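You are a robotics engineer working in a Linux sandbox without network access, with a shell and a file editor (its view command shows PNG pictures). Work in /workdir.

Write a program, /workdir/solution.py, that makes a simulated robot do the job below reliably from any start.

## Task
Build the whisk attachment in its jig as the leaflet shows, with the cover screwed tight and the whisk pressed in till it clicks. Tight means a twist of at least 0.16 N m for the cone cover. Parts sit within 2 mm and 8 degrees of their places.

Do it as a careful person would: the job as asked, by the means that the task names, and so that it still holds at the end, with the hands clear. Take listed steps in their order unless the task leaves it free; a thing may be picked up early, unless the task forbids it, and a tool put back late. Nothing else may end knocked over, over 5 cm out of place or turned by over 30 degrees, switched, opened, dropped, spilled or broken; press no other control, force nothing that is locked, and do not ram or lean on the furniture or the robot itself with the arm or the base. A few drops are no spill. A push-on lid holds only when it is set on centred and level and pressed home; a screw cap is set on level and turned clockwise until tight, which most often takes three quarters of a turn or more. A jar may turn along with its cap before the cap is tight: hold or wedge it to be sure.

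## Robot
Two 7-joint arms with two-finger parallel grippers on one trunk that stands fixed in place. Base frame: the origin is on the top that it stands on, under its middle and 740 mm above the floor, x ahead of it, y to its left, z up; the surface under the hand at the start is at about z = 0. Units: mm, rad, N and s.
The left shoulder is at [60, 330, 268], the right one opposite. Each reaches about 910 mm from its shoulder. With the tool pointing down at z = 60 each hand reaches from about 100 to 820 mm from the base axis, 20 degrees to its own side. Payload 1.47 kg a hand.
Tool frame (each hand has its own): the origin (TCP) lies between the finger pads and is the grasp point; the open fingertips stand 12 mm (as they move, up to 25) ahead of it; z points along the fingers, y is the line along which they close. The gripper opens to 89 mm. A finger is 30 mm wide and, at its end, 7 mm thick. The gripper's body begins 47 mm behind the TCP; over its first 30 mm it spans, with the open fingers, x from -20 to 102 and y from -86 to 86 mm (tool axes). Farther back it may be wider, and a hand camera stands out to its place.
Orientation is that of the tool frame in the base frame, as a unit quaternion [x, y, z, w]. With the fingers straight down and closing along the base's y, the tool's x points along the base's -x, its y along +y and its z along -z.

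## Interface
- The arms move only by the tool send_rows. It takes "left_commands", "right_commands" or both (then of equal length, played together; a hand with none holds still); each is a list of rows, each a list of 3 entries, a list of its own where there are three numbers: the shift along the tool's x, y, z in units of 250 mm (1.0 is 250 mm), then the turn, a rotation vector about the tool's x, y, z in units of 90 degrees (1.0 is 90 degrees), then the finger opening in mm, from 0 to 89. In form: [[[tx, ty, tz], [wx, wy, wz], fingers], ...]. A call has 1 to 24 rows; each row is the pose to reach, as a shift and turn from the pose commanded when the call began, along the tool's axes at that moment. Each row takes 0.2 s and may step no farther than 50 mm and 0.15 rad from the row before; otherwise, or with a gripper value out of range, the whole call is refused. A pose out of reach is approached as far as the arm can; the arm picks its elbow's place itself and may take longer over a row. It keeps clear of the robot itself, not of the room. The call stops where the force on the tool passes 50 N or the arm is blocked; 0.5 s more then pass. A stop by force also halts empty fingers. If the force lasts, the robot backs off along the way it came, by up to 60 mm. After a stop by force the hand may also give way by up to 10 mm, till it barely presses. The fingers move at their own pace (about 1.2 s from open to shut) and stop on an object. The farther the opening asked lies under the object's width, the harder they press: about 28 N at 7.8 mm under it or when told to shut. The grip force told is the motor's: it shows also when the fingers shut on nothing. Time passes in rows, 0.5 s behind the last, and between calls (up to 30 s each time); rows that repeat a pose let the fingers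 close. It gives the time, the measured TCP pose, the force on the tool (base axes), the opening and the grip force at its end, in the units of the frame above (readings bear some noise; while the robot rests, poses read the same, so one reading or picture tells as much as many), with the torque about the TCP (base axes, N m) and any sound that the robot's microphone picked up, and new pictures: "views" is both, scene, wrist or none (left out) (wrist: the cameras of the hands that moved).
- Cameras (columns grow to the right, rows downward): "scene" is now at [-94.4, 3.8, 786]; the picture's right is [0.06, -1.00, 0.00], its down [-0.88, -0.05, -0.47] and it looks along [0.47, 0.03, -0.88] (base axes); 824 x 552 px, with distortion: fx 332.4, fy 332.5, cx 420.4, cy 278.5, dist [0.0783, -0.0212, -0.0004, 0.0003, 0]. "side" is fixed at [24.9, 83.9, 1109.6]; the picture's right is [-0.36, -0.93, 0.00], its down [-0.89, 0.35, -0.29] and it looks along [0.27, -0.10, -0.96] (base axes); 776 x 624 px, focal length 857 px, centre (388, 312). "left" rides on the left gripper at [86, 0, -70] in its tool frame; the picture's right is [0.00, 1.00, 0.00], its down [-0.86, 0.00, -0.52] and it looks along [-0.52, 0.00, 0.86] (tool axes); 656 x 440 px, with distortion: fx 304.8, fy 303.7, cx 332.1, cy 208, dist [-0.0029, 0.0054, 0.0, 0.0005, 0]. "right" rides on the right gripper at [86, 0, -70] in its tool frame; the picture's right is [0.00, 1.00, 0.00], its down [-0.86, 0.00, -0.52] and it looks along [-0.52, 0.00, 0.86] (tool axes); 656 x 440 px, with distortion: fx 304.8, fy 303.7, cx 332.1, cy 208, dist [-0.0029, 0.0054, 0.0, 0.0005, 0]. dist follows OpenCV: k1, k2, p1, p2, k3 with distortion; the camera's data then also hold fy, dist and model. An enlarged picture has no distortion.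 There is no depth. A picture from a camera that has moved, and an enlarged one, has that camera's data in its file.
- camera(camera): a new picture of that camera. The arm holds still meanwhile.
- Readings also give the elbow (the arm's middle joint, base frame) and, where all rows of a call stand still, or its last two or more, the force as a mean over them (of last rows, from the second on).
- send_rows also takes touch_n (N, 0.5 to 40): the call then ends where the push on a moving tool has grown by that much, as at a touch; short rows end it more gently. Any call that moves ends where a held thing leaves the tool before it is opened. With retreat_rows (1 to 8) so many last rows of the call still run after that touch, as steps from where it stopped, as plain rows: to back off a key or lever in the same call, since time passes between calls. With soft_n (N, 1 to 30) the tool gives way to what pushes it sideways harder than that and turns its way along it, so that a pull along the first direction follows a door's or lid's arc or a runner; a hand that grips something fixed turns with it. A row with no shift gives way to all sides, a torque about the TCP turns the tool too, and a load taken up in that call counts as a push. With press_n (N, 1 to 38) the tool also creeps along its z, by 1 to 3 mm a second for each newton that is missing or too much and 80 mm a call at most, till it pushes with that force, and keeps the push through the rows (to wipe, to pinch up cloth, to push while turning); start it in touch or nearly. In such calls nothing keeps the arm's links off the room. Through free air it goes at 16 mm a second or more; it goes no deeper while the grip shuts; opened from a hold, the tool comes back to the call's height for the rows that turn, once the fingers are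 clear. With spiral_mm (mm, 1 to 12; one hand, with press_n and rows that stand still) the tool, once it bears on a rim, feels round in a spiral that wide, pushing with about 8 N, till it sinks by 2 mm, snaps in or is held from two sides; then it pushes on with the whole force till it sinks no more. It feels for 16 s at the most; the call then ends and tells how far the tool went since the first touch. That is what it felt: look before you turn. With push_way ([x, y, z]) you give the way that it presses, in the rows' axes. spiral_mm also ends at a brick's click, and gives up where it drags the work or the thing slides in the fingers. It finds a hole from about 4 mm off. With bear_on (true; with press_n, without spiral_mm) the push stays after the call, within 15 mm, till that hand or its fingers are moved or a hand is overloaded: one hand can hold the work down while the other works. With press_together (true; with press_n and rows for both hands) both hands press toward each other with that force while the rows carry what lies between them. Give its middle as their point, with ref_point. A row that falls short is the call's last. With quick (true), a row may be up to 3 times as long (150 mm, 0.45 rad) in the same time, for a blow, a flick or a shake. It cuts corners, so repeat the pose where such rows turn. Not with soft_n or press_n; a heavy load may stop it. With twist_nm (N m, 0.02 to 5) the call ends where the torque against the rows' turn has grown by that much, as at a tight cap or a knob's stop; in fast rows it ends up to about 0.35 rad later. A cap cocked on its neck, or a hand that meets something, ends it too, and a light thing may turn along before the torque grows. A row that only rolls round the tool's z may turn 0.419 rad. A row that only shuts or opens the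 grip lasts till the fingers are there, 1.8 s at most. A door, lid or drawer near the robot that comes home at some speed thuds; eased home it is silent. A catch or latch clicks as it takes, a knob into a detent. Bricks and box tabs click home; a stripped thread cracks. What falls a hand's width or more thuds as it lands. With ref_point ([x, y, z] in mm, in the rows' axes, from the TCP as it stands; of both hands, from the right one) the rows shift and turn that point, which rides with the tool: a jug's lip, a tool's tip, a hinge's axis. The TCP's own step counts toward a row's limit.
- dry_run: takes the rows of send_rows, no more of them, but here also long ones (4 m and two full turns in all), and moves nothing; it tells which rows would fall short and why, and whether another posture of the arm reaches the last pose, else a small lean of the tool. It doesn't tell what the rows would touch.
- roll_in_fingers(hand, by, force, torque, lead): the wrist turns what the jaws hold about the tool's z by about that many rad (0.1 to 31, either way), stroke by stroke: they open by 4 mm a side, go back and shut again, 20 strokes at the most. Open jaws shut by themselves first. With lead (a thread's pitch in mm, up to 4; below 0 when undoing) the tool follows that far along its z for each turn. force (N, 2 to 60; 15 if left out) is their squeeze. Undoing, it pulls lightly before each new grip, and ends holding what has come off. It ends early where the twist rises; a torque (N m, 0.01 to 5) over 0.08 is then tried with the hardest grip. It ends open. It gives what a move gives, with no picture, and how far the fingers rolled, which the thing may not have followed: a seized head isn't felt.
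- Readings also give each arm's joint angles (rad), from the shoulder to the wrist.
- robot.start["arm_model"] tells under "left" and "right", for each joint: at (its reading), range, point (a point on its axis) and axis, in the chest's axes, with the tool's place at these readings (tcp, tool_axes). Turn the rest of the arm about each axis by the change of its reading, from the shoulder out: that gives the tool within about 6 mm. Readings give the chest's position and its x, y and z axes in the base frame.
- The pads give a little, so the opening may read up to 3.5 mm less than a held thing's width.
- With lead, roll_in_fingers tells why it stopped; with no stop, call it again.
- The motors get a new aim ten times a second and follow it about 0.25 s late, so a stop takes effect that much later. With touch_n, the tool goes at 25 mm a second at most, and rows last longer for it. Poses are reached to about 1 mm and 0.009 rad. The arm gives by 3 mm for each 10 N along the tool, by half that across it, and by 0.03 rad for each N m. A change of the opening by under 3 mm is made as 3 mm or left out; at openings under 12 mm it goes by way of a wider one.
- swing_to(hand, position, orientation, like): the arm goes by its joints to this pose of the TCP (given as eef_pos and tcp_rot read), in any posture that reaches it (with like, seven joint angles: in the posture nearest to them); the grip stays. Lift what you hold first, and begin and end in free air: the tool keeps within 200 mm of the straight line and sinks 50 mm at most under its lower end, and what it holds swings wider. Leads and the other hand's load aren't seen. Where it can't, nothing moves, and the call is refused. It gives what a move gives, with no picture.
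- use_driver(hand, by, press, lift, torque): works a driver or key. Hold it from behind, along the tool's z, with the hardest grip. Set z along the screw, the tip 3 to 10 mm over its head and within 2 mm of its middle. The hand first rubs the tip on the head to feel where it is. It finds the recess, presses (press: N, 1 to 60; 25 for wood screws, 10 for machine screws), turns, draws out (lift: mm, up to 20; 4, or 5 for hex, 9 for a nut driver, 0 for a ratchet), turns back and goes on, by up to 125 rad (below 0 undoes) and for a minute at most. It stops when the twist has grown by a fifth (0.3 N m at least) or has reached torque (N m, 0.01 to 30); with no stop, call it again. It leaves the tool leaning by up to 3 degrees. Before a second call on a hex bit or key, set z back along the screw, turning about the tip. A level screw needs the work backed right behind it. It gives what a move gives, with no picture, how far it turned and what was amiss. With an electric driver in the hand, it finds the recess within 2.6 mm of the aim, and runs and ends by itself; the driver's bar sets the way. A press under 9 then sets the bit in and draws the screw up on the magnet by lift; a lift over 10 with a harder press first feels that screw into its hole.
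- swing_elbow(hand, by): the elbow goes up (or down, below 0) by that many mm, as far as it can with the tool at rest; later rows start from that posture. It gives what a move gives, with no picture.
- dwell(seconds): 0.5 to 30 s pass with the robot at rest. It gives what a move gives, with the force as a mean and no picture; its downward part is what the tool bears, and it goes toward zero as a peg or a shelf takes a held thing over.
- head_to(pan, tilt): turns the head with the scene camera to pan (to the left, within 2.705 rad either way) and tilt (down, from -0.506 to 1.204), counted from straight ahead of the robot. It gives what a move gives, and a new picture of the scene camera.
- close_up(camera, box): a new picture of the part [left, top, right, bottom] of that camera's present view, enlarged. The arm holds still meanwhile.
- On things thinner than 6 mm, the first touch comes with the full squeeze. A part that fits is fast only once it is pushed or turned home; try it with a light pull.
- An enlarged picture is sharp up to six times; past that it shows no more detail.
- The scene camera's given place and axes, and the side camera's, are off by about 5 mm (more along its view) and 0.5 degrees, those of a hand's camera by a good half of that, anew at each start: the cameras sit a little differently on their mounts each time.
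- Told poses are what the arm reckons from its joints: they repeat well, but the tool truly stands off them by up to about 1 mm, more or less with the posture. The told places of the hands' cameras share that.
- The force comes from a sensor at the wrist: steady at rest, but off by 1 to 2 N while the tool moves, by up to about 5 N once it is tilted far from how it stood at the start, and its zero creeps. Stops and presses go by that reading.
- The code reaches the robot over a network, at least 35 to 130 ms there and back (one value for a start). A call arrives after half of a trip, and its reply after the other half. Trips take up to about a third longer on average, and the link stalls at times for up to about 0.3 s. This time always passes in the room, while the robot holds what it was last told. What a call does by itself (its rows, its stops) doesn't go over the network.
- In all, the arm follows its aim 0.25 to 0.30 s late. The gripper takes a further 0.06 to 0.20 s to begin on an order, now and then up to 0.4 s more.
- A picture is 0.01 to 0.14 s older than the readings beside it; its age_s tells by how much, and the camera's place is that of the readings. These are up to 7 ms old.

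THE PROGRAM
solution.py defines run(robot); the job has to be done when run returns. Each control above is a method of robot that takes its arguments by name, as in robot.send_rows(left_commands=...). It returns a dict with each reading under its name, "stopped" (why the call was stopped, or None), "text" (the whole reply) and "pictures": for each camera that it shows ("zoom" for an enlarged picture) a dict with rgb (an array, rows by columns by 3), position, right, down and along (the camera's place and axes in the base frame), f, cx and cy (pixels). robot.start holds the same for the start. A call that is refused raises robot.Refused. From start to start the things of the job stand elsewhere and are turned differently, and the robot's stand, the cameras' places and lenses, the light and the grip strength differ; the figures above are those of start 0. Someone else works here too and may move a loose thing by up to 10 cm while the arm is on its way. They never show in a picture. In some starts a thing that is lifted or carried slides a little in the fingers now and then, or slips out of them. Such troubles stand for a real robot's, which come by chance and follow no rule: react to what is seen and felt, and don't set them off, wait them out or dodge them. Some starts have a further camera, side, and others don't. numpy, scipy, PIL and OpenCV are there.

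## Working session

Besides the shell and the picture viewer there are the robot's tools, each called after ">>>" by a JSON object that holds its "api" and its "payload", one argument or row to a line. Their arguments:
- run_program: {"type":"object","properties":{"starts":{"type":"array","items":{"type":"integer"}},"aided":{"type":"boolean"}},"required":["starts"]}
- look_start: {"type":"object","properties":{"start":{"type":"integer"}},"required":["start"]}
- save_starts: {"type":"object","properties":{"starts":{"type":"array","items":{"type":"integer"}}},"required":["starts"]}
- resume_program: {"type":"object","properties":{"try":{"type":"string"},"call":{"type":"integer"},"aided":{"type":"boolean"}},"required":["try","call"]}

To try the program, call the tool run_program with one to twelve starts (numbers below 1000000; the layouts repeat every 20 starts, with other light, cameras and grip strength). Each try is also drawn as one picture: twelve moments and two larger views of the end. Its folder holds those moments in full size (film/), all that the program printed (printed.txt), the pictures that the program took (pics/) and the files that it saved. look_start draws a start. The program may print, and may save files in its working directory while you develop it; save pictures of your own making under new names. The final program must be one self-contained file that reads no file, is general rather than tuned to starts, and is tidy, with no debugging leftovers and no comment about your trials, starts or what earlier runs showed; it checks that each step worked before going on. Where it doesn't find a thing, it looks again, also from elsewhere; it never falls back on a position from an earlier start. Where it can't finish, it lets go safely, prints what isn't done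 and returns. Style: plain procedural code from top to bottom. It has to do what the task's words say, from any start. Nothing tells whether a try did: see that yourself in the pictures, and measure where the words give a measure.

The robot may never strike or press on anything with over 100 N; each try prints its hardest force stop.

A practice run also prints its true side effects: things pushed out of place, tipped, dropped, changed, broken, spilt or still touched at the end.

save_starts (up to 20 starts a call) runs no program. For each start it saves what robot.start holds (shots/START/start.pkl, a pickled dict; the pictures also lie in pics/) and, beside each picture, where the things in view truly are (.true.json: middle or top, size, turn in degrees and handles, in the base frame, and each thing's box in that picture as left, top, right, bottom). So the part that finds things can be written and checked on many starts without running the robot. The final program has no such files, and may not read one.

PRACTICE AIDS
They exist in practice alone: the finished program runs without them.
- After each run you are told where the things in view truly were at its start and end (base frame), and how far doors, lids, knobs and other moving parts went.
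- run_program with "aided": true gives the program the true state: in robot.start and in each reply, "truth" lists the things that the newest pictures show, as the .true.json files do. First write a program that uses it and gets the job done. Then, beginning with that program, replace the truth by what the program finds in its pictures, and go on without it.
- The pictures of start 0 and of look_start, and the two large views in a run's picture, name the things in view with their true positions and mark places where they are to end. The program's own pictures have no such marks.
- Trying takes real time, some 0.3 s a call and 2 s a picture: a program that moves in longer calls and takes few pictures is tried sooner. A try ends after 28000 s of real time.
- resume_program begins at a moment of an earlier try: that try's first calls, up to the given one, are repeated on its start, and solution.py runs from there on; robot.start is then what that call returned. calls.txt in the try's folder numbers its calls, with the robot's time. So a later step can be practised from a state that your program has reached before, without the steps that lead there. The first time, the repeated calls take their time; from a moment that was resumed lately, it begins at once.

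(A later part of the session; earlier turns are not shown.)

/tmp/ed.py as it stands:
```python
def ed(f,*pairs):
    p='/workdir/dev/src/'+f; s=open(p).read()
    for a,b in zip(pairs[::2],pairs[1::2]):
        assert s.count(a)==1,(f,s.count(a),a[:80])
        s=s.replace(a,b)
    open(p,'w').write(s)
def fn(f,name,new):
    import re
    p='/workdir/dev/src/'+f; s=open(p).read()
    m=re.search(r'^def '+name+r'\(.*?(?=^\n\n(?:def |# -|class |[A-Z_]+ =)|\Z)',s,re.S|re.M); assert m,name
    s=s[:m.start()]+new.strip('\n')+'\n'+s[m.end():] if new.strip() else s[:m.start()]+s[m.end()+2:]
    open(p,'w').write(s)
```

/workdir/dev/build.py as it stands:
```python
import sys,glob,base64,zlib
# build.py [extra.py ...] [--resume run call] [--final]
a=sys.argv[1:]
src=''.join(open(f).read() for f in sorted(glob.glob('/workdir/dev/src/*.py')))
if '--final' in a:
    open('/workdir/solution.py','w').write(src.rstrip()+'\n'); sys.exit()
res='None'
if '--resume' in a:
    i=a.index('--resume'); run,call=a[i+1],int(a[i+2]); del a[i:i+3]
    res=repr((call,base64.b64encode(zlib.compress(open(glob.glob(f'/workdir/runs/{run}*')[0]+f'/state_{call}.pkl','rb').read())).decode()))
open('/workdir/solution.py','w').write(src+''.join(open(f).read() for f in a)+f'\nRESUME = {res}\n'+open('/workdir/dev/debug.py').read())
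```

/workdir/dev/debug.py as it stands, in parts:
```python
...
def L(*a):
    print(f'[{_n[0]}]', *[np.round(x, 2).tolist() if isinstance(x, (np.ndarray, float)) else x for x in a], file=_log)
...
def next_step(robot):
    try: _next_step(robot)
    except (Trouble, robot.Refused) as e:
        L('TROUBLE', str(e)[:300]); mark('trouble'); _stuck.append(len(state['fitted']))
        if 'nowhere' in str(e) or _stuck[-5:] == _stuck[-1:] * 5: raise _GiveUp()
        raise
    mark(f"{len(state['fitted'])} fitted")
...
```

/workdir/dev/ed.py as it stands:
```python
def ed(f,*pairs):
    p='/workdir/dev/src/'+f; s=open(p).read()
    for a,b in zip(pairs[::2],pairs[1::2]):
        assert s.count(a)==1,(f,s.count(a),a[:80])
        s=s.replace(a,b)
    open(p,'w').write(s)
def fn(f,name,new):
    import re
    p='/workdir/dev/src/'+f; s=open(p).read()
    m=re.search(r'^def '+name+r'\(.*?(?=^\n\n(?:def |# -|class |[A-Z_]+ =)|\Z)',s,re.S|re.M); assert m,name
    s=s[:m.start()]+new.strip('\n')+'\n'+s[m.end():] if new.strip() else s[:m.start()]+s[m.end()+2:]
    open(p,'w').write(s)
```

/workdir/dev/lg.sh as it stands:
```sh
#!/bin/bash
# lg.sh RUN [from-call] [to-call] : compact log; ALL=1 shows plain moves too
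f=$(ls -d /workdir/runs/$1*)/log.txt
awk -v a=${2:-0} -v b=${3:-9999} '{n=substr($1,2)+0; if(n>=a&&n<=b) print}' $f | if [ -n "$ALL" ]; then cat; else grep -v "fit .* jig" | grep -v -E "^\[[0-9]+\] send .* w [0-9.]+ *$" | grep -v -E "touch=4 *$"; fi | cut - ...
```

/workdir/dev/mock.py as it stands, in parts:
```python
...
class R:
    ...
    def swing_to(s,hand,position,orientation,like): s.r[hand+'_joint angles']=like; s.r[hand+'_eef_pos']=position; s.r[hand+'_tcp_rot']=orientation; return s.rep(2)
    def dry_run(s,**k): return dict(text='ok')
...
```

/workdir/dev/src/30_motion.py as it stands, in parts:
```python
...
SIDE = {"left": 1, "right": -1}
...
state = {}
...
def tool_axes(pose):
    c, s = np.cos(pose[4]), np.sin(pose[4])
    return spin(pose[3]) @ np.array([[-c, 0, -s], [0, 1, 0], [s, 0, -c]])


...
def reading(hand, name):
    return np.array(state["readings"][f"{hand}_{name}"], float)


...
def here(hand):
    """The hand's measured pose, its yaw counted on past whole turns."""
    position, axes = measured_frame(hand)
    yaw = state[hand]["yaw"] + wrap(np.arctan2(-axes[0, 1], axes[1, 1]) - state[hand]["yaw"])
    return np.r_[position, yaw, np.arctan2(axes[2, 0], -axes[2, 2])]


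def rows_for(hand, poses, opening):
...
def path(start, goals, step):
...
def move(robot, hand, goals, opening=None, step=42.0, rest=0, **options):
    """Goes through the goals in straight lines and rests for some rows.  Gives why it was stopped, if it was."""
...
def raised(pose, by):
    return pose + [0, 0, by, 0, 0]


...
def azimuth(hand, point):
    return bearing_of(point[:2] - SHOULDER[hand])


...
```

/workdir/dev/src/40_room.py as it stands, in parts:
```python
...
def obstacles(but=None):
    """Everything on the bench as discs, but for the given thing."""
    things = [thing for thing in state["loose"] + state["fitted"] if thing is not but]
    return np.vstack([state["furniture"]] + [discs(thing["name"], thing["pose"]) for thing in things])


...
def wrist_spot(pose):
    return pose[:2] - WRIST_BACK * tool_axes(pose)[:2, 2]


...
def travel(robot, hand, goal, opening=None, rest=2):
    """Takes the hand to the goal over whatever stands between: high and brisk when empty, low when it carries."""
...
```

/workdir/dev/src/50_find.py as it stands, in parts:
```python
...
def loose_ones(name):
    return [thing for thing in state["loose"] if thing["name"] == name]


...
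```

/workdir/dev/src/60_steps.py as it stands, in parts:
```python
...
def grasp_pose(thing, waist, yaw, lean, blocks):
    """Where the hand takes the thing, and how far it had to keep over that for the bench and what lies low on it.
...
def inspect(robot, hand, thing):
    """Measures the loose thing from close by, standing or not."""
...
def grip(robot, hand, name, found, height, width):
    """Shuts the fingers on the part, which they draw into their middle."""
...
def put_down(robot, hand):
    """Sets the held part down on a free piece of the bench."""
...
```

```bash
cd /workdir; cat > tmp/e.py <<'E'
import sys; sys.path.insert(0,'/workdir/dev')
from ed import *
fn('40_room.py','park','''
def swing(robot, hand, pose, posture):
    """Takes the hand to the pose with the arm's joints as near to the posture as can be."""
    turn = Rotation.from_matrix(tool_axes(pose)).as_quat().tolist()
    state["readings"] = robot.swing_to(hand=hand, position=pose[:3].tolist(), orientation=turn, like=list(posture))


def park(robot, hand, posture=None):
    """Takes the empty hand up and aside and, if one is given, the arm into that posture."""
    goal = np.array([330, 460 * SIDE[hand], 320, 1.3 * SIDE[hand], 0])
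    if np.linalg.norm(here(hand)[:3] - goal[:3]) > 20:
        travel(robot, hand, goal, rest=0)
    if posture and np.abs(reading(hand, "joint angles") - posture)[:3].max() > 0.3:
        swing(robot, hand, goal, posture)
''')
E
python tmp/e.py; cat > dev/x11.py <<'E'

def resumed(robot):
    hand = 'right'; thing = loose_ones("sun pinion")[0]
    goal = state[hand]["out of reach"].pop(); L('goal', goal, 'elbow', reading(hand, 'elbow'))
    inspect(robot, hand, thing)
    high = raised(goal, 50)
    move(robot, hand, [high], rest=2); L('elbow', reading(hand, 'elbow'))
    q = reading(hand, 'joint angles'); like = [-SIDE[hand] * azimuth(hand, wrist_spot(high)), q[1], 0, q[3], 0, q[5], q[6]]
    try: swing(robot, hand, high, like)
    except robot.Refused: pass
    L('elbow', reading(hand, 'elbow'))
    move(robot, hand, [goal], rest=2); L('elbow', reading(hand, 'elbow'))
    for lean in (1.2, 0.95, 1.4):
      for d in (0, -8, -14):
        pose, lift = grasp_pose(thing, (20, 15), goal[3] + np.radians(d), lean, obstacles(but=thing)); L(pose, lift)
        robot.dry_run(right_commands=rows_for(hand, path(here(hand), [pose], 10), 29))
    pose, lift = grasp_pose(thing, (20, 15), goal[3], goal[4], obstacles(but=thing)); L(pose, lift)
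    move(robot, hand, [pose], step=5, touch_n=4); L('elbow', reading(hand, 'elbow'))
    grip(robot, hand, 'sun pinion', thing["pose"], 20, 15)
    state.update(loose=[other for other in state["loose"] if other is not thing], untouched=False)
    put_down(robot, hand)
    next_step(robot)
E
python dev/build.py dev/x11.py --resume 034_start147 68
```

```text
(no output)
```

>>> {"api": "resume_program", "payload": {
  "try": "034_start147",
  "call": 68
}}

```text
start 147: the program crashed; ended at 141 s after 18 calls; force stops 0; side effects: none; picture: runs/038_start147/film.png
truly, at the start (base frame, mm): gearbox cup middle [144.0, 9.0, 12.0], turned -132.0 degrees; wide bush middle [345.0, 181.0, 4.0], turned 10.0 degrees; sun pinion middle [81.0, -252.0, 15.0], turned -54.0 degrees; planet carrier middle [352.0, 411.0, 11.0], turned 175.0 degrees; planet gear middle [223.0, -229.0, 5.0], turned 69.0 degrees; planet gear middle [264.0, -214.0, 5.0], turned -78.0 degrees; planet gear middle [416.0, -76.0, 5.0], turned -66.0 degrees; ring gear middle [407.0, 124.0, 9.0], turned -4.0 degrees; output spindle middle [214.0, 114.0, 20.0], turned 85.0 degrees; spacer middle [233.0, -161.0, 4.0], turned -36.0 degrees; spindle bearing middle [181.0, -277.0, 4.0], turned -35.0 degrees; cone cover middle [297.0, 278.0, 26.0], turned 100.0 degrees; splash seal middle [235.0, -25.0, 4.0], turned -90.0 degrees; balloon whisk middle [343.0, -307.0, 15.0], turned 20.0 degrees; whisk holder middle [400.0, -200.0, 8.0], turned -90.0 degrees; leaflet middle [574.0, 20.0, 133.0], turned -90.0 degrees
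truly, at the end (base frame, mm): gearbox cup middle [330.0, 0.0, 20.0], turned -90.0 degrees; wide bush middle [330.0, 0.0, 28.0], turned 10.0 degrees; sun pinion middle [81.0, -252.0, 15.0], turned -54.0 degrees; planet carrier middle [352.0, 411.0, 11.0], turned 175.0 degrees; planet gear middle [223.0, -229.0, 5.0], turned 69.0 degrees; planet gear middle [264.0, -214.0, 5.0], turned -78.0 degrees; planet gear middle [416.0, -76.0, 5.0], turned -66.0 degrees; ring gear middle [407.0, 124.0, 9.0], turned -4.0 degrees; output spindle middle [214.0, 114.0, 20.0], turned 85.0 degrees; spacer middle [233.0, -161.0, 4.0], turned -36.0 degrees; spindle bearing middle [181.0, -277.0, 4.0], turned -35.0 degrees; cone cover middle [297.0, 278.0, 26.0], turned 100.0 degrees; balloon whisk middle [343.0, -307.0, 15.0], turned 20.0 degrees; whisk holder middle [400.0, -200.0, 8.0], turned -90.0 degrees
Traceback (most recent call last):
  File "solution.py", line 2011, in run
    globals().get('resumed', work)(r)
    ~~~~~~~~~~~~~~~~~~~~~~~~~~~~~~^^^
  File "solution.py", line 1909, in resumed
    grip(robot, hand, 'sun pinion', thing["pose"], 20, 15)
    ~~~~^^^^^^^^^^^^^^^^^^^^^^^^^^^^^^^^^^^^^^^^^^^^^^^^^^
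  File "solution.py", line 1362, in grip
    raise Trouble(f"the fingers didn't shut on the {name}")
<run_path>.Trouble: the fingers didn't shut on the sun pinion
```

```bash
cd /workdir; ALL=1 W=330 dev/lg.sh 038 | grep -v Trace | head -70
```

```text
[68] goal [86.66, -234.32, 76.01, 1.3, 1.2] elbow [293.0, -299.9, 451.1]
[69]   srch 1 sun pinion 80.6 -252.1 -0.0 y6.5 t0.0 s 1.22
[70] send r 130.3 86.6 -234.9 126.0 y74.5 l68.8 F -0.4 -0.2 0.0 T 0.04 q 2.9 -0.9 -1.7 2.6 -0.4 1.8 -2.5 g 0.1 w 28.9  
[70] elbow [292.1, -326.1, 454.0]
[71] swin r 134.0 86.2 -234.6 125.8 y74.3 l68.8 F -0.1 -0.2 0.2 T 0.0 q 0.4 0.1 0.9 2.6 -0.1 1.7 -3.1 g 0.0 w 28.9  
[71] elbow [111.0, -266.0, 554.0]
[72] send r 135.0 87.1 -234.2 87.1 y74.7 l69.0 F -0.1 0.0 0.0 T 0.02 q 0.4 0.3 0.9 2.6 -0.2 1.6 -2.9 g 0.0 w 28.9  right hand out of reach, approached as far as the arm can: row 2 (row 2: the arm would meet the robot's body; short by 11.0 mm and 0.0 rad)
[72] elbow [163.1, -242.9, 533.1]
[72] [85.69, -234.02, 41.2, 1.3, 1.2] 0
[73] dry right : row 1, 2, 3, 4, 5 (row 1: the arm would meet the robot's body; short by 9.0 mm and 0.0 rad; NP; it does with the tool turned 
[73] [88.15, -234.9, 41.2, 1.16, 1.2] 0
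[74] dry right : row 1, 2, 3, 4, 5 (row 1: the arm would meet the robot's body; short by 9.0 mm and 0.035 rad; NP; it does with the tool turne
[74] [89.91, -235.78, 41.2, 1.05, 1.2] 0
[75] dry right : row 1, 2, 3, 4, 5 (row 1: the arm would meet the robot's body; short by 9.0 mm and 0.052 rad; NP; it does with the tool turne
[75] [84.12, -239.65, 45.18, 1.3, 0.95] 0
[76] dry right : row 1, 2, 3, 4, 5 (row 1: the arm would meet the robot's body; short by 8.0 mm and 0.052 rad; NP)
[76] [85.82, -240.25, 45.18, 1.16, 0.95] 0
[77] dry right : row 1, 2, 3, 4, 5 (row 1: the arm would meet the robot's body; short by 9.0 mm and 0.052 rad; NP)
[77] [87.03, -240.85, 45.18, 1.05, 0.95] 0
[78] dry right : row 1, 2, 3, 4, 5 (row 1: the arm would meet the robot's body; short by 9.0 mm and 0.07 rad; NP)
[78] [86.72, -230.32, 37.05, 1.3, 1.4] 0
[79] dry right : row 1, 2, 3, 4, 5, 6 (row 1: the arm would meet the robot's body; short by 8.0 mm and 0.035 rad; another posture of the arm reaches the last pose)
[79] [89.69, -231.37, 37.05, 1.16, 1.4] 0
[80] dry right : row 1, 2, 3, 4, 5, 6 (row 1: the arm would meet the robot's body; short by 8.0 mm and 0.035 rad; another posture of the arm reaches the last pose)
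[80] [91.81, -232.43, 37.05, 1.05, 1.4] 0
[81] dry right : row 1, 2, 3, 4, 5, 6 (row 1: the arm would meet the robot's body; short by 8.0 mm and 0.052 rad; NP; it does with the tool tu
[81] [85.69, -234.02, 41.2, 1.3, 1.2] 0
[82] send r 136.2 86.9 -234.4 87.0 y74.7 l68.9 F -0.1 -0.1 0.1 T 0.02 q 0.4 0.3 0.9 2.6 -0.2 1.6 -2.9 g 0.1 w 28.9 touch=4 right hand out of reach, approached as far as the arm can: row 1 (row 1: the arm would meet the robot's body; short by 5.0 mm and 0.0 rad)
[82] elbow [163.1, -243.0, 534.0]
[83] send r 137.8 86.9 -234.4 86.9 y74.7 l68.9 F -0.3 0.0 -0.2 T 0.05 q 0.4 0.3 0.9 2.6 -0.2 1.6 -2.9 g 22.5 w 0.0  
[84] send r 139.0 86.9 -234.4 86.9 y74.7 l68.9 F -0.3 0.1 -0.1 T 0.04 q 0.4 0.3 0.9 2.6 -0.2 1.6 -2.9 g 0.1 w 4.0  
[85] send r 139.8 86.9 -234.8 94.9 y74.7 l68.8 F -0.1 0.1 -0.3 T 0.02 q 0.4 0.3 0.9 2.6 -0.1 1.6 -3.0 g 0.1 w 4.0  
[86] send r 140.8 86.9 -234.9 94.9 y74.7 l68.9 F 0.0 0.3 -0.3 T 0.02 q 0.4 0.3 0.9 2.6 -0.1 1.6 -3.0 g 0.0 w 8.1  
  File "solution.py", line 2011, in run
    globals().get('resumed', work)(r)
    ~~~~~~~~~~~~~~~~~~~~~~~~~~~~~~^^^
  File "solution.py", line 1909, in resumed
    grip(robot, hand, 'sun pinion', thing["pose"], 20, 15)
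    ~~~~^^^^^^^^^^^^^^^^^^^^^^^^^^^^^^^^^^^^^^^^^^^^^^^^^^
  File "solution.py", line 1362, in grip
    raise Trouble(f"the fingers didn't shut on the {name}")
<run_path>.Trouble: the fingers didn't shut on the sun pinion
```

```bash
cd /workdir; ls; ls dev dev/src; wc -l dev/src/*
```

```text
__pycache__
dev
log.txt
pics
runs
shots
solution.py
start0
tmp
dev:
build.py
cal0.py
cal1.py
dataset.py
debug.py
drops.py
e1.py
e2.py
e3.py
e4.py
ed.py
geo.py
kin.py
lg.sh
lib0.py
mock.py
mock_extra.py
mont.py
overview.py
prof.py
refine.py
refine2.py
replay.py
show.py
src
src_bak1
src_bak2
src_bak3
src_bak4
story.sh
sv.py
t_close.py
t_scene.py
truth.py
vis0.py
wh.py
x1.py
x10.py
x11.py
x2.py
x3.py
x4.py
x5.py
x6.py
x7.py
x8.py
x9.py

dev/src:
10_models.py
20_vision.py
30_motion.py
40_room.py
50_find.py
60_steps.py
70_job.py
  264 dev/src/10_models.py
  187 dev/src/20_vision.py
  147 dev/src/30_motion.py
  183 dev/src/40_room.py
  438 dev/src/50_find.py
  554 dev/src/60_steps.py
  117 dev/src/70_job.py
 1890 total
```

```bash
cd /workdir; cat dev/src/10_models.py dev/src/20_vision.py
```

```text
"""Builds the whisk attachment in its jig, in the leaflet's order.

Units are mm, rad and N.  A part's pose is (position of the middle of its underside, rotation matrix).
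A hand's pose is [x, y, z, yaw, lean]: at yaw 0 and lean 0 the fingers point down and the camera faces the robot.
"""
import itertools

import cv2
import numpy as np
from scipy.spatial.transform import Rotation

TURN = 2 * np.pi
QUARTER = TURN / 4
UP = np.array([0.0, 0.0, 1.0])

# ---------------------------------------------------------------- the parts

PLATE_TOP = 8.0
PIN_CIRCLE = 13.2
PIN_SPOTS = [PIN_CIRCLE * np.array([np.cos(a), np.sin(a), 0]) for a in np.arange(3) * TURN / 3]


def toothed(count, flank, z):
    """Outline of a gear's face; flank lists (radius, half width) from root to tip."""
    side = [(r, -w / r) for r, w in flank] + [(r, w / r) for r, w in flank[::-1]]
    ring = [(r * np.cos(a + k * TURN / count), r * np.sin(a + k * TURN / count), z)
            for k in range(count) for r, a in side]
    return ring + ring[:1]


def hoop(centre, radius, z):
    return [(centre[0] + radius * np.cos(a), centre[1] + radius * np.sin(a), z) for a in np.linspace(0, TURN, 17)]


def teeth(bottom, top):
    """The edges of a small gear's teeth as they show from the side."""
    faces = [toothed(12, GEAR_FLANK, z) for z in (bottom, top)]
    return faces + [[a, b] for a, b in zip(*faces) if np.hypot(a[0], a[1]) > 7]


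def lug(x):
    root = 28.2 * np.sign(x)
    return [[(root, 7, 10.4), (x, 7, 10.4), (x, -7, 10.4), (root, -7, 10.4)],
            [(x, 7, 10.4), (x, 7, 0), (x, -7, 0), (x, -7, 10.4)]]


def washer(bore, outer, height, inner_bevel, outer_bevel, foot):
    return [(bore, foot), (outer, foot), (outer, height - outer_bevel), (outer - outer_bevel, height),
            (bore + inner_bevel, height), (bore, height - inner_bevel)]


GEAR_FLANK = [(5.35, 1.16), (6.45, 1.0), (7.72, 0.37)]
PIN = [(0, 7.4), (2, 7.4), (2, 21.25), (0.8, 22.5), (0, 22.5)]
WIRE_RADIUS = 0.6
WIRE = [(4.4, 50), (18.1, 99), (22.4, 118), (22.7, 128), (19.8, 139), (14.6, 149), (8.7, 155.5), (0, 158.5)]

# profile: (radius, height) round the section; rims: those of its corners that show as circles (all, if left out);
# sides: those of its edges that show as outlines; lines: further edges; fallen: all that, if it differs from the
# side; folds: turns that look alike (0: round); bulk: (radius, top) of stacked cylinders that hold it.
SHAPES = {
    "cup": dict(profile=[(6.75, 0.5), (28.9, 0.5), (28.9, 14.0), (26.2, 14.3), (26.2, 23), (25.4, 24), (24.1, 24),
                         (23.5, 23.4), (23.5, 20.6), (10.95, 20.6), (10.1, 19.8), (10.1, 15.7), (6.75, 15.7)],
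                rims=[0, 1, 2, 5, 6, 8, 9, 10, 11, 12], sides=[1], lines=lug(32.4) + lug(-32.4), folds=2,
                bulk=[(33, 10.5), (29, 14), (26.3, 24)]),
    "bush": dict(profile=washer(5.22, 10, 9, 0.8, 0.8, 0.85), sides=[1], folds=0, bulk=[(10, 9)]),
    "sun pinion": dict(profile=[(0, 0), (4.9, 0), (4.9, 15), (7.6, 15), (7.6, 19), (5.35, 19), (5.35, 29), (0, 29)],
                       rims=[1, 3], sides=[1, 3], lines=[toothed(12, GEAR_FLANK, 29)], folds=12,
                       fallen=dict(profile=[(0, 0), (4.1, 0), (4.9, 0.8), (4.9, 15), (7.6, 15), (7.6, 19), (7, 19),
                                            (7, 29), (0, 29)], rims=[1, 2, 3, 4, 5], sides=[2, 4], lines=teeth(19, 29)),
                       bulk=[(5, 15), (7.7, 29)]),
    "carrier": dict(profile=[(10.45, 0.4), (18.35, 0.4), (18.35, 7.1), (18.05, 7.4), (10.45, 7.4)], rims=[0, 1, 2, 4],
                    sides=[1], pins=True, folds=3, bulk=[(18.4, 7.4), (15.3, 22.5)]),
    "planet": dict(profile=[(2.25, 0), (5.35, 0), (5.35, 10.25), (2.25, 10.25)], rims=[3],
                   lines=[toothed(12, GEAR_FLANK, 10.25)], folds=12, bulk=[(7.7, 10.25)],
                   fallen=dict(profile=[(2.25, 0), (7, 0), (7, 10.25), (2.25, 10.25)], rims=[0, 3],
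                               lines=teeth(0, 10.25))),
    "ring gear": dict(profile=[(21, 0), (23.35, 0), (23.35, 18), (21, 18)], rims=[1, 2], sides=[1],
                      lines=[toothed(36, [(18.6, 1.28), (19.8, 0.83), (21, 0.25)], 18)], folds=36,
                      fallen=dict(profile=[(19.5, 0), (23.35, 0), (23.35, 18), (19.5, 18)], sides=[1]),
                      bulk=[(23.4, 18)]),
    "spindle": dict(profile=[(0, 0), (18.35, 0), (18.35, 7.2), (17.95, 7.6), (6, 7.6), (6, 39.6), (5, 40.6),
                             (4, 40.6), (2.8, 39.3), (2.8, 30), (0, 30)], sides=[1, 4],
                    lines=[hoop(spot, 2.4, 7.6) for spot in PIN_SPOTS], folds=3, bulk=[(18.4, 7.6), (6, 40.6)]),
    "spacer": dict(profile=[(6.3, 0), (9, 0), (9, 8), (7.05, 8), (6.3, 7.25)], sides=[1], folds=0, bulk=[(9, 8)]),
    "bearing": dict(profile=[(6.3, 0.4), (11, 0.4), (11, 7.5), (10.5, 8), (9.6, 8), (7.7, 8), (6.85, 8), (6.3, 7.45)],
                    sides=[1], folds=0, bulk=[(11, 8)]),
    "cover": dict(profile=[(6.55, 0), (29.2, 0), (29.2, 25.4), (15.4, 44.6), (14.4, 51.3), (13.4, 52.3), (6.55, 52.3)],
                  rims=[1, 2, 4, 5, 6], sides=[1, 2], folds=0, bulk=[(29.5, 29), (25, 38), (19, 52.3)]),
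    "seal": dict(profile=washer(6.3, 10.5, 8, 0.72, 1.2, 0.75), sides=[1], folds=0, bulk=[(10.5, 8)]),
    "whisk": dict(profile=[(0, 0), (2.5, 0), (2.5, 10), (5.5, 10), (7, 11.5), (7, 43), (5, 45), (0, 45)],
                  rims=[1, 4, 5, 6], sides=[1, 4], wires=True, folds=8,
                  bulk=[(2.5, 10), (7, 58), (12, 78), (18, 99), (23.5, 145), (17, 159)]),
}

# usual: how well its edges agree with a picture from afar, standing and fallen; colour: its brightness, redness and
# blueness against the bench; slants: the angles of its axis over level at which it can rest when it doesn't stand.
LOOKS = {
    "cup": dict(usual=(0.68, 0.6), colour=(-0.47, 0.04, 0.0), slants=[-QUARTER, 0]),
    "bush": dict(usual=(0.85, 0.7), colour=(0.1, 0.32, -0.53), slants=[0]),
    "sun pinion": dict(usual=(0.47, 0.45), colour=(0.3, 0.01, 0.0), slants=[-QUARTER, 0, 0.18]),
    "carrier": dict(usual=(0.6, 0.55), colour=(0.13, 0.44, -0.42), slants=[-QUARTER, 0, -0.3]),
    "planet": dict(usual=(0.38, 0.5), colour=(0.66, 0.05, -0.08), slants=[0]),
    "ring gear": dict(usual=(0.6, 0.6), colour=(-0.26, -0.43, -0.03), slants=[0]),
    "spindle": dict(usual=(0.72, 0.6), colour=(0.6, 0.03, -0.01), slants=[-0.36]),
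    "spacer": dict(usual=(0.82, 0.7), colour=(-0.04, -0.52, -0.55), slants=[0]),
    "bearing": dict(usual=(0.72, 0.6), colour=(0.0, 0.17, -0.03), slants=[0]),
    "cover": dict(usual=(0.77, 0.65), colour=(-0.78, 0.02, 0.02), slants=[-QUARTER, 0, -0.52]),
    "seal": dict(usual=(0.85, 0.7), colour=(-0.19, 0.85, -0.07), slants=[0]),
    "whisk": dict(usual=0.45),
}

# width: across the fingers; hold: the fingertips' height on it when it stands; waists: (height, width) where it
# is taken when it doesn't; grip: the opening for a soft part; seat: its underside's height when fitted; release: that height when it
# is let go, where the fingers need room; thread: that height before it is screwed down.
HANDLING = {
    "cup": dict(width=52.5, hold=15.2, waists=[(7, 58)], seat=8),
    "bush": dict(width=20, hold=4.6, waists=[(4.5, 20)], seat=23.7, release=28.2),
    "sun pinion": dict(width=15, hold=20, waists=[(22, 15)], seat=17.7),
    "carrier": dict(width=36.7, hold=3.2, waists=[(4, 36.7)], seat=28.6, release=30.5),
    "planet": dict(width=14, hold=5.5, waists=[(5, 15)], seat=36.3, release=42.5),
    "ring gear": dict(width=46.7, hold=8, waists=[(9, 46.7)], seat=28.6),
    "spindle": dict(width=12, hold=22, waists=[(25, 12)], seat=46.6),
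    "spacer": dict(width=18, hold=2, waists=[(4, 18)], seat=54.2),
    "bearing": dict(width=22, hold=2, waists=[(4, 22)], seat=62.2),
    "cover": dict(width=58.5, hold=11, waists=[(12, 58.5)], seat=23.6, thread=30),
    "seal": dict(width=21, grip=18.8, hold=2, waists=[(4, 21)], seat=75.9, release=82.5),
    "whisk": dict(width=14, waists=[(26, 14), (36, 14), (122, 43)], seat=76),
}

PARTS = {name: dict(shape, **LOOKS[name], **HANDLING[name], radius=max(shape["bulk"])[0], height=shape["bulk"][-1][1])
         for name, shape in SHAPES.items()}

ORDER = ["cup", "bush", "sun pinion", "carrier", "planet", "planet", "planet", "ring gear", "spindle", "spacer",
         "bearing", "cover", "seal", "whisk"]


def first(pair):
    return pair[0]


def spin(angle):
    c, s = np.cos(angle), np.sin(angle)
    return np.array([[c, -s, 0], [s, c, 0], [0, 0, 1]])


def heading(rotation):
    return np.arctan2(rotation[1, 0] - rotation[0, 1], rotation[0, 0] + rotation[1, 1])


def tilt(rotation):
    return np.arccos(np.clip(rotation[2, 2], -1, 1))


def bearing_of(vector):
    return np.arctan2(vector[1], vector[0])


def lying(pose):
    return abs(pose[1][2, 2]) < 0.85


def askew(pose):
    return abs(pose[1][2, 2]) < 0.985


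def upright(pose):
    return pose[1][2, 2] > 0.85


def along(pose, height):
    """The point so far up a thing's axis."""
    return pose[0] + height * pose[1][:, 2]


def middle_of(name, pose):
    return along(pose, PARTS[name]["height"] / 2)


def resting(name, spot, turn, slant):
    """The pose of a part that rests at spot's height with its middle over spot and its axis slant rad over level."""
    part = PARTS[name]
    rotation = spin(turn) @ Rotation.from_rotvec([0, QUARTER - slant, 0]).as_matrix()
    tops = [top for _, top in part["bulk"]]
    lowest = min(z * np.sin(slant) - radius * np.cos(slant)
                 for (radius, top), bottom in zip(part["bulk"], [0] + tops) for z in (bottom, top))
    return np.r_[spot[:2] - part["height"] / 2 * rotation[:2, 2], spot[2] - lowest], rotation


def wrap(angle, period=TURN):
    return (angle + period / 2) % period - period / 2


def arc(radius, z, angles):
    c, s = np.cos(angles), np.sin(angles)
    return np.stack([radius * c, radius * s, z + 0 * c, -s, c, 0 * c], 1)


def stroke(a, b, spacing=1.2):
    a, b = np.array(a, float), np.array(b, float)
    length = np.linalg.norm(b - a)
    count = max(1, int(length / spacing))
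    return np.c_[a + np.outer((np.arange(count) + 0.5) / count, b - a), np.tile((b - a) / length, (count, 1))]


def lathe_edges(profile, rims, sides, eye):
    """Points and tangents on the circles and outlines of a turned shape, seen from eye."""
    edges = [arc(r, z, np.linspace(0, TURN, int(16 + 4 * r), endpoint=False))
             for k, (r, z) in enumerate(profile) if r > 0 and (rims is None or k in rims)]
    for (r0, z0), (r1, z1) in (profile[k:k + 2] for k in sides):
        graze = (r0 + (r1 - r0) * (eye[2] - z0) / (z1 - z0)) / np.hypot(eye[0], eye[1])
        if abs(graze) < 0.97:
            for angle in np.arctan2(eye[1], eye[0]) + np.arccos(graze) * np.array([-1, 1]):
                edges.append(stroke(spin(angle) @ [r0, 0, z0], spin(angle) @ [r1, 0, z1]))
    return np.vstack(edges)


def shaded(profile, points, eye):
    """Which of the points the turned shape hides from eye."""
    solid = np.zeros((700, 400), np.uint8)
    cv2.fillPoly(solid, [np.int32(np.round(np.array(profile) * 10 + [0, 10]))], 1)
    solid = cv2.erode(solid, np.ones((3, 3)))
    way = (eye - points) / np.linalg.norm(eye - points, axis=1, keepdims=True)
    path = points[:, None] + np.r_[0.5:4:0.3, 4:100:1.3][:, None] * way[:, None]
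    rows = np.clip(path[..., 2] * 10 + 10.5, 0, 699).astype(int)
    columns = np.clip(np.hypot(path[..., 0], path[..., 1]) * 10 + 0.5, 0, 399).astype(int)
    return solid[rows, columns].any(1)


def jig_edges(eye):
    angles = np.radians(np.r_[-70:71:2.5, 110:251:2.5])
    facing = np.cos(angles) * eye[0] + np.sin(angles) * eye[1]
    corners = [(47.45 * x, 61.45 * y, 0) for x, y in ((1, 1), (-1, 1), (-1, -1), (1, -1), (1, 1))]
    return np.vstack([arc(36.9, 8, angles[facing <= 36.9]), arc(36.9, 0, angles[facing > 36.9]),
                      arc(29.4, 0, angles[facing < 29.4]), arc(29.4, 7.6, angles[facing >= 29.4])]
                     + [stroke(a, b, 3) for a, b in zip(corners, corners[1:])])


def wire_edges(eye):
    wire = np.vstack([stroke((r0, 0, z0), (r1, 0, z1), 5) for (r0, z0), (r1, z1) in zip(WIRE, WIRE[1:])])
    wires = np.vstack([(wire.reshape(-1, 3) @ spin(k * TURN / 8).T).reshape(-1, 6) for k in range(8)])
    aside = np.cross(wires[:, 3:], eye - wires[:, :3])
    aside = np.c_[WIRE_RADIUS * aside / np.linalg.norm(aside, axis=1, keepdims=True), 0 * aside]
    return np.vstack([wires + aside, wires - aside])


def part_edges(name, eye, fallen):
    """Points and tangents on the edges of a thing that show from eye, all in the thing's own frame."""
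    if name == "jig":
        return jig_edges(eye)
    part = PARTS[name]
    part = part.get("fallen", part) if fallen else part
    edges = [lathe_edges(part["profile"], part.get("rims"), part.get("sides", []), eye)]
    edges += [stroke(a, b) for line in part.get("lines", []) for a, b in zip(line, line[1:])]
    solids = [(part["profile"], np.zeros(3))]
    if part.get("pins"):
        edges += [lathe_edges(PIN, [2, 3], [1], eye - spot) + np.r_[spot, 0, 0, 0] for spot in PIN_SPOTS]
        solids += [(PIN, spot) for spot in PIN_SPOTS]
    if part.get("wires"):
        edges.append(wire_edges(eye))
    edges = np.vstack(edges)
    for profile, spot in solids:
        edges = edges[~shaded(profile, edges[:, :3] - spot, eye - spot)]
    return edges


# ---------------------------------------------------------------- measuring in pictures


def make_view(picture, position=None):
    """A picture with its camera: axes holds right, down and along as columns."""
    u, _, v = np.linalg.svd(np.stack([picture["right"], picture["down"], picture["along"]], 1))
    image = cv2.GaussianBlur(16 * np.sqrt(picture["rgb"].astype(np.float32) + 4), (0, 0), 1.0)
    grain = np.median(np.linalg.norm(image[::3, 1:] - image[::3, :-1], axis=2))
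    return dict(rgb=picture["rgb"], image=image, grain=max(grain, 0.5), axes=u @ v,
                eye=np.array(picture["position"] if position is None else position, float),
                focal=np.array([picture["f"], picture.get("fy", picture["f"])]),
                centre=np.array([picture["cx"], picture["cy"]]) - 0.5)


def remounted(view, error):
    """The view with its camera shifted and turned by error, given in the camera's axes."""
    return dict(view, eye=view["eye"] + view["axes"] @ error[:3],
                axes=view["axes"] @ Rotation.from_rotvec(error[3:]).as_matrix())


def project(view, points):
    local = (np.asarray(points, float) - view["eye"]) @ view["axes"]
    return view["centre"] + view["focal"] * local[..., :2] / np.maximum(local[..., 2:], 1)


def on_plane(view, pixels, z):
    flat = (np.asarray(pixels, float) - view["centre"]) / view["focal"]
    way = np.concatenate([flat, np.ones_like(flat[..., :1])], -1) @ view["axes"].T
    return view["eye"] + way * (z - view["eye"][2]) / np.minimum(way[..., 2:], -1e-3)


def pixels_per_mm(view, point):
    return view["focal"][0] / ((point - view["eye"]) @ view["axes"][:, 2])


def within(view, pixels, margin=3):
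    return ((pixels > margin) & (pixels < np.array(view["rgb"].shape[1::-1]) - 1 - margin)).all(-1)


def sample(image, pixels):
    pixels = pixels.astype(np.float32)
    return cv2.remap(image, pixels[..., 0], pixels[..., 1], cv2.INTER_LINEAR, borderMode=cv2.BORDER_REPLICATE)


def seen_edges(view, name, pose):
    """The thing's edges, in its own frame, that lie in the picture and aren't hidden by fingers or other parts."""
    position, rotation = pose
    edges = part_edges(name, (view["eye"] - position) @ rotation, not upright(pose))
    points = edges[:, :3] @ rotation.T + position
    pixels = project(view, points)
    keep = within(view, pixels)
    for hull, origin, outward in view.get("fingers", []):
        covered = np.array([cv2.pointPolygonTest(hull, tuple(pixel), False) > 0 for pixel in pixels.tolist()], bool)
        keep &= ~(covered & ((points - origin) @ outward > 0.5))
    for other, (origin, axes) in view.get("solids", []):
        keep &= ~shaded(PARTS[other]["profile"], (points - origin) @ axes, (view["eye"] - origin) @ axes)
    return edges[keep]


def edge_normals(view, edges, pose):
    position, rotation = pose
    points = edges[:, :3] @ rotation.T + position
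    pixels = project(view, points)
    along = project(view, points + 0.05 * edges[:, 3:] @ rotation.T) - pixels
    along /= np.linalg.norm(along, axis=1, keepdims=True) + 1e-9
    return pixels, along[:, ::-1] * [-1, 1]


def snap(view, edges, pose, reach):
    """For each edge point: the picture's edge near it (within reach pixels), its normal and a weight."""
    pixels, normals = edge_normals(view, edges, pose)
    steps = np.arange(-np.ceil(reach) - 1, np.ceil(reach) + 1.1, 0.5)
    line = pixels[:, None] + steps[:, None] * normals[:, None]
    aside = 1.5 * normals[:, None, ::-1] * [-1, 1]
    shades = sum(sample(view["image"], line + k * aside) for k in (-1, 0, 1)) / 3
    slope = np.linalg.norm(shades[:, 2:] - shades[:, :-2], axis=2)
    inner, steps = slope[:, 1:-1], steps[2:-2]
    merit = np.sqrt(inner) * (inner >= slope[:, 2:]) * (inner >= slope[:, :-2]) * np.exp(-(steps / reach) ** 2)
    rows, best = np.arange(len(pixels)), merit.argmax(1)
    a, b, c = slope[rows, best], slope[rows, best + 1], slope[rows, best + 2]
    offset = np.clip(steps[best] + 0.25 * (a - c) / np.minimum(a - 2 * b + c, -1e-6), -reach - 1, reach + 1)
    weight = np.clip((b - 1.3 * view["grain"]) / (3 + 2 * view["grain"]), 0, 1) * (merit.max(1) > 0)
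    return pixels + offset[:, None] * normals, normals, weight


def solve(misses, start, slack, guess, soft):
    """One robust Gauss-Newton step from guess; each unknown is tied to start within its slack."""
    now = misses(guess)
    jacobian = np.stack([(misses(guess + 1e-4 * unit) - now) / 1e-4 for unit in np.eye(len(guess))], 1)
    tie = (3 * soft / np.asarray(slack, float)) ** 2
    step = np.zeros(len(guess))
    for _ in range(5):
        weighted = jacobian.T / (1 + ((now + jacobian @ step) / soft) ** 2)
        step = -np.linalg.solve(weighted @ jacobian + np.diag(tie), weighted @ now + tie * (guess - start))
    return guess + step


def nudged(pose, change, pivot):
    """The pose shifted by change[:3] and turned by change[3:] about the point pivot mm up its axis."""
    position, rotation = pose
    turned = Rotation.from_rotvec(change[3:]).as_matrix() @ rotation
    return position + change[:3] + pivot * (rotation[:, 2] - turned[:, 2]), turned


def fit(view, name, pose, rise=0.3, lean=0.002, reach=1.0):
    """Lays the thing's edges on the picture's.  rise and lean say how far its height and tilt may be off, reach
    how far (mm) its edges.  Gives the pose and the share of its edges that were found."""
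    part = PARTS.get(name, dict(height=0, folds=2))
    slack = [5, 5, rise, lean, lean, 0.3 if part["folds"] or lying(pose) else 1e-4]
    pivot, change, share = min(part["height"], 45) * 0.7, np.zeros(6), 0.0
    for pixels in np.geomspace(max(3, reach * pixels_per_mm(view, pose[0])), 2, 6).tolist() + [2]:
        edges = seen_edges(view, name, nudged(pose, change, pivot))
        if len(edges) < 25:
            return pose, 0.0
        found, normals, weight = snap(view, edges, nudged(pose, change, pivot), pixels)

        def misses(trial):
            position, rotation = nudged(pose, trial, pivot)
            return ((project(view, edges[:, :3] @ rotation.T + position) - found) * normals).sum(1)

        change = solve(lambda trial: weight * misses(trial), np.zeros(6), slack, change, pixels / 4)
        share = np.mean(np.minimum(2 * weight, 1) * (np.abs(misses(change)) < 1.2))
    return nudged(pose, change, pivot), share


def doubled(ways):
    """The vectors at twice their angles, so that opposite ones agree."""
    return np.stack([ways[..., 0] ** 2 - ways[..., 1] ** 2, 2 * ways[..., 0] * ways[..., 1]], -1)


def edge_field(view, scale):
    """The picture's edges at a reduced scale, each as a vector at twice its angle and of length up to 1."""
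    key = round(scale, 1)
    fields = view.setdefault("fields", {})
    if key not in fields:
        image = cv2.resize(view["image"], None, fx=key, fy=key, interpolation=cv2.INTER_AREA)
        gx, gy = cv2.Scharr(image, -1, 1, 0) / 32, cv2.Scharr(image, -1, 0, 1) / 32
        field = np.dstack([(gx * gx - gy * gy).sum(2), (2 * gx * gy).sum(2)])
        energy = (gx * gx + gy * gy).sum(2)
        fields[key] = cv2.GaussianBlur(field / (energy + 9 + 4 * np.median(energy))[..., None], (0, 0), 0.6)
    return fields[key], key


def match(view, name, pose, radius, fineness=3.0):
    """Slides the thing level by up to radius mm to where its edges agree best with the picture: (score, pose)."""
    position, rotation = pose
    edges = seen_edges(view, name, pose)
    if len(edges) < 25:
        return 0.0, pose
    middle = position + rotation @ edges[:, :3].mean(0)
    field, scale = edge_field(view, np.clip(fineness / pixels_per_mm(view, middle), 0.1, 1))
    pixels, normals = edge_normals(view, edges, pose)
    cells = np.round((pixels + 0.5) * scale - 0.5).astype(int)
    low, room = cells.min(0), int(radius * pixels_per_mm(view, middle) * scale) + 1
    template = np.zeros(tuple(cells.max(0) - low + 1)[::-1] + (2,), np.float32)
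    np.add.at(template, (cells[:, 1] - low[1], cells[:, 0] - low[0]), doubled(normals) / len(edges))
    shift = np.float32([[1, 0, room - low[0]], [0, 1, room - low[1]]])
    window = cv2.warpAffine(field, shift, (template.shape[1] + 2 * room, template.shape[0] + 2 * room))
    _, score, _, best = cv2.minMaxLoc(cv2.matchTemplate(window, template, cv2.TM_CCORR))
    moved = on_plane(view, project(view, middle) + (np.array(best) - room) / scale, middle[2])
    return score, (position + moved - middle, rotation)


def agreement(view, name, pose):
    """For each edge point in sight, from -1 to 1: how plainly the picture has an edge there that runs its way.
    Gives these and the points' doubled normals."""
    pixels, normals = edge_normals(view, seen_edges(view, name, pose), pose)
    field, scale = edge_field(view, np.clip(3 / pixels_per_mm(view, pose[0]), 0.2, 1))
    return (sample(field, (pixels[None] + 0.5) * scale - 0.5)[0] * doubled(normals)).sum(1), doubled(normals)


def turned_round(pose, folds, count):
    """The pose, and that many in all that differ from it by a turn about its axis."""
    return [(pose[0], pose[1] @ spin(TURN / folds * k / count)) for k in range(count)] if folds else [pose]


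def locate(view, name, pose, radius, rise=0.3, lean=0.002):
    """Finds the thing within radius mm of the pose, however it is turned: (pose, share of its edges found)."""
    folds = PARTS[name]["folds"] if name in PARTS else 0
    for reach in (radius, 2.0) if radius > 4 else (radius,):
        _, pose = max((match(view, name, turned, reach) for turned in turned_round(pose, folds, 6)), key=first)
    pose, share = fit(view, name, pose, rise, lean, 0.7)
    if folds in (2, 3) and share > 0.3:
        pose = max(turned_round(pose, folds, 45), key=lambda turned: np.sum(agreement(view, name, turned)[0] - 0.25))
        pose, share = fit(view, name, pose, rise, lean, 0.7)
    return pose, share
```

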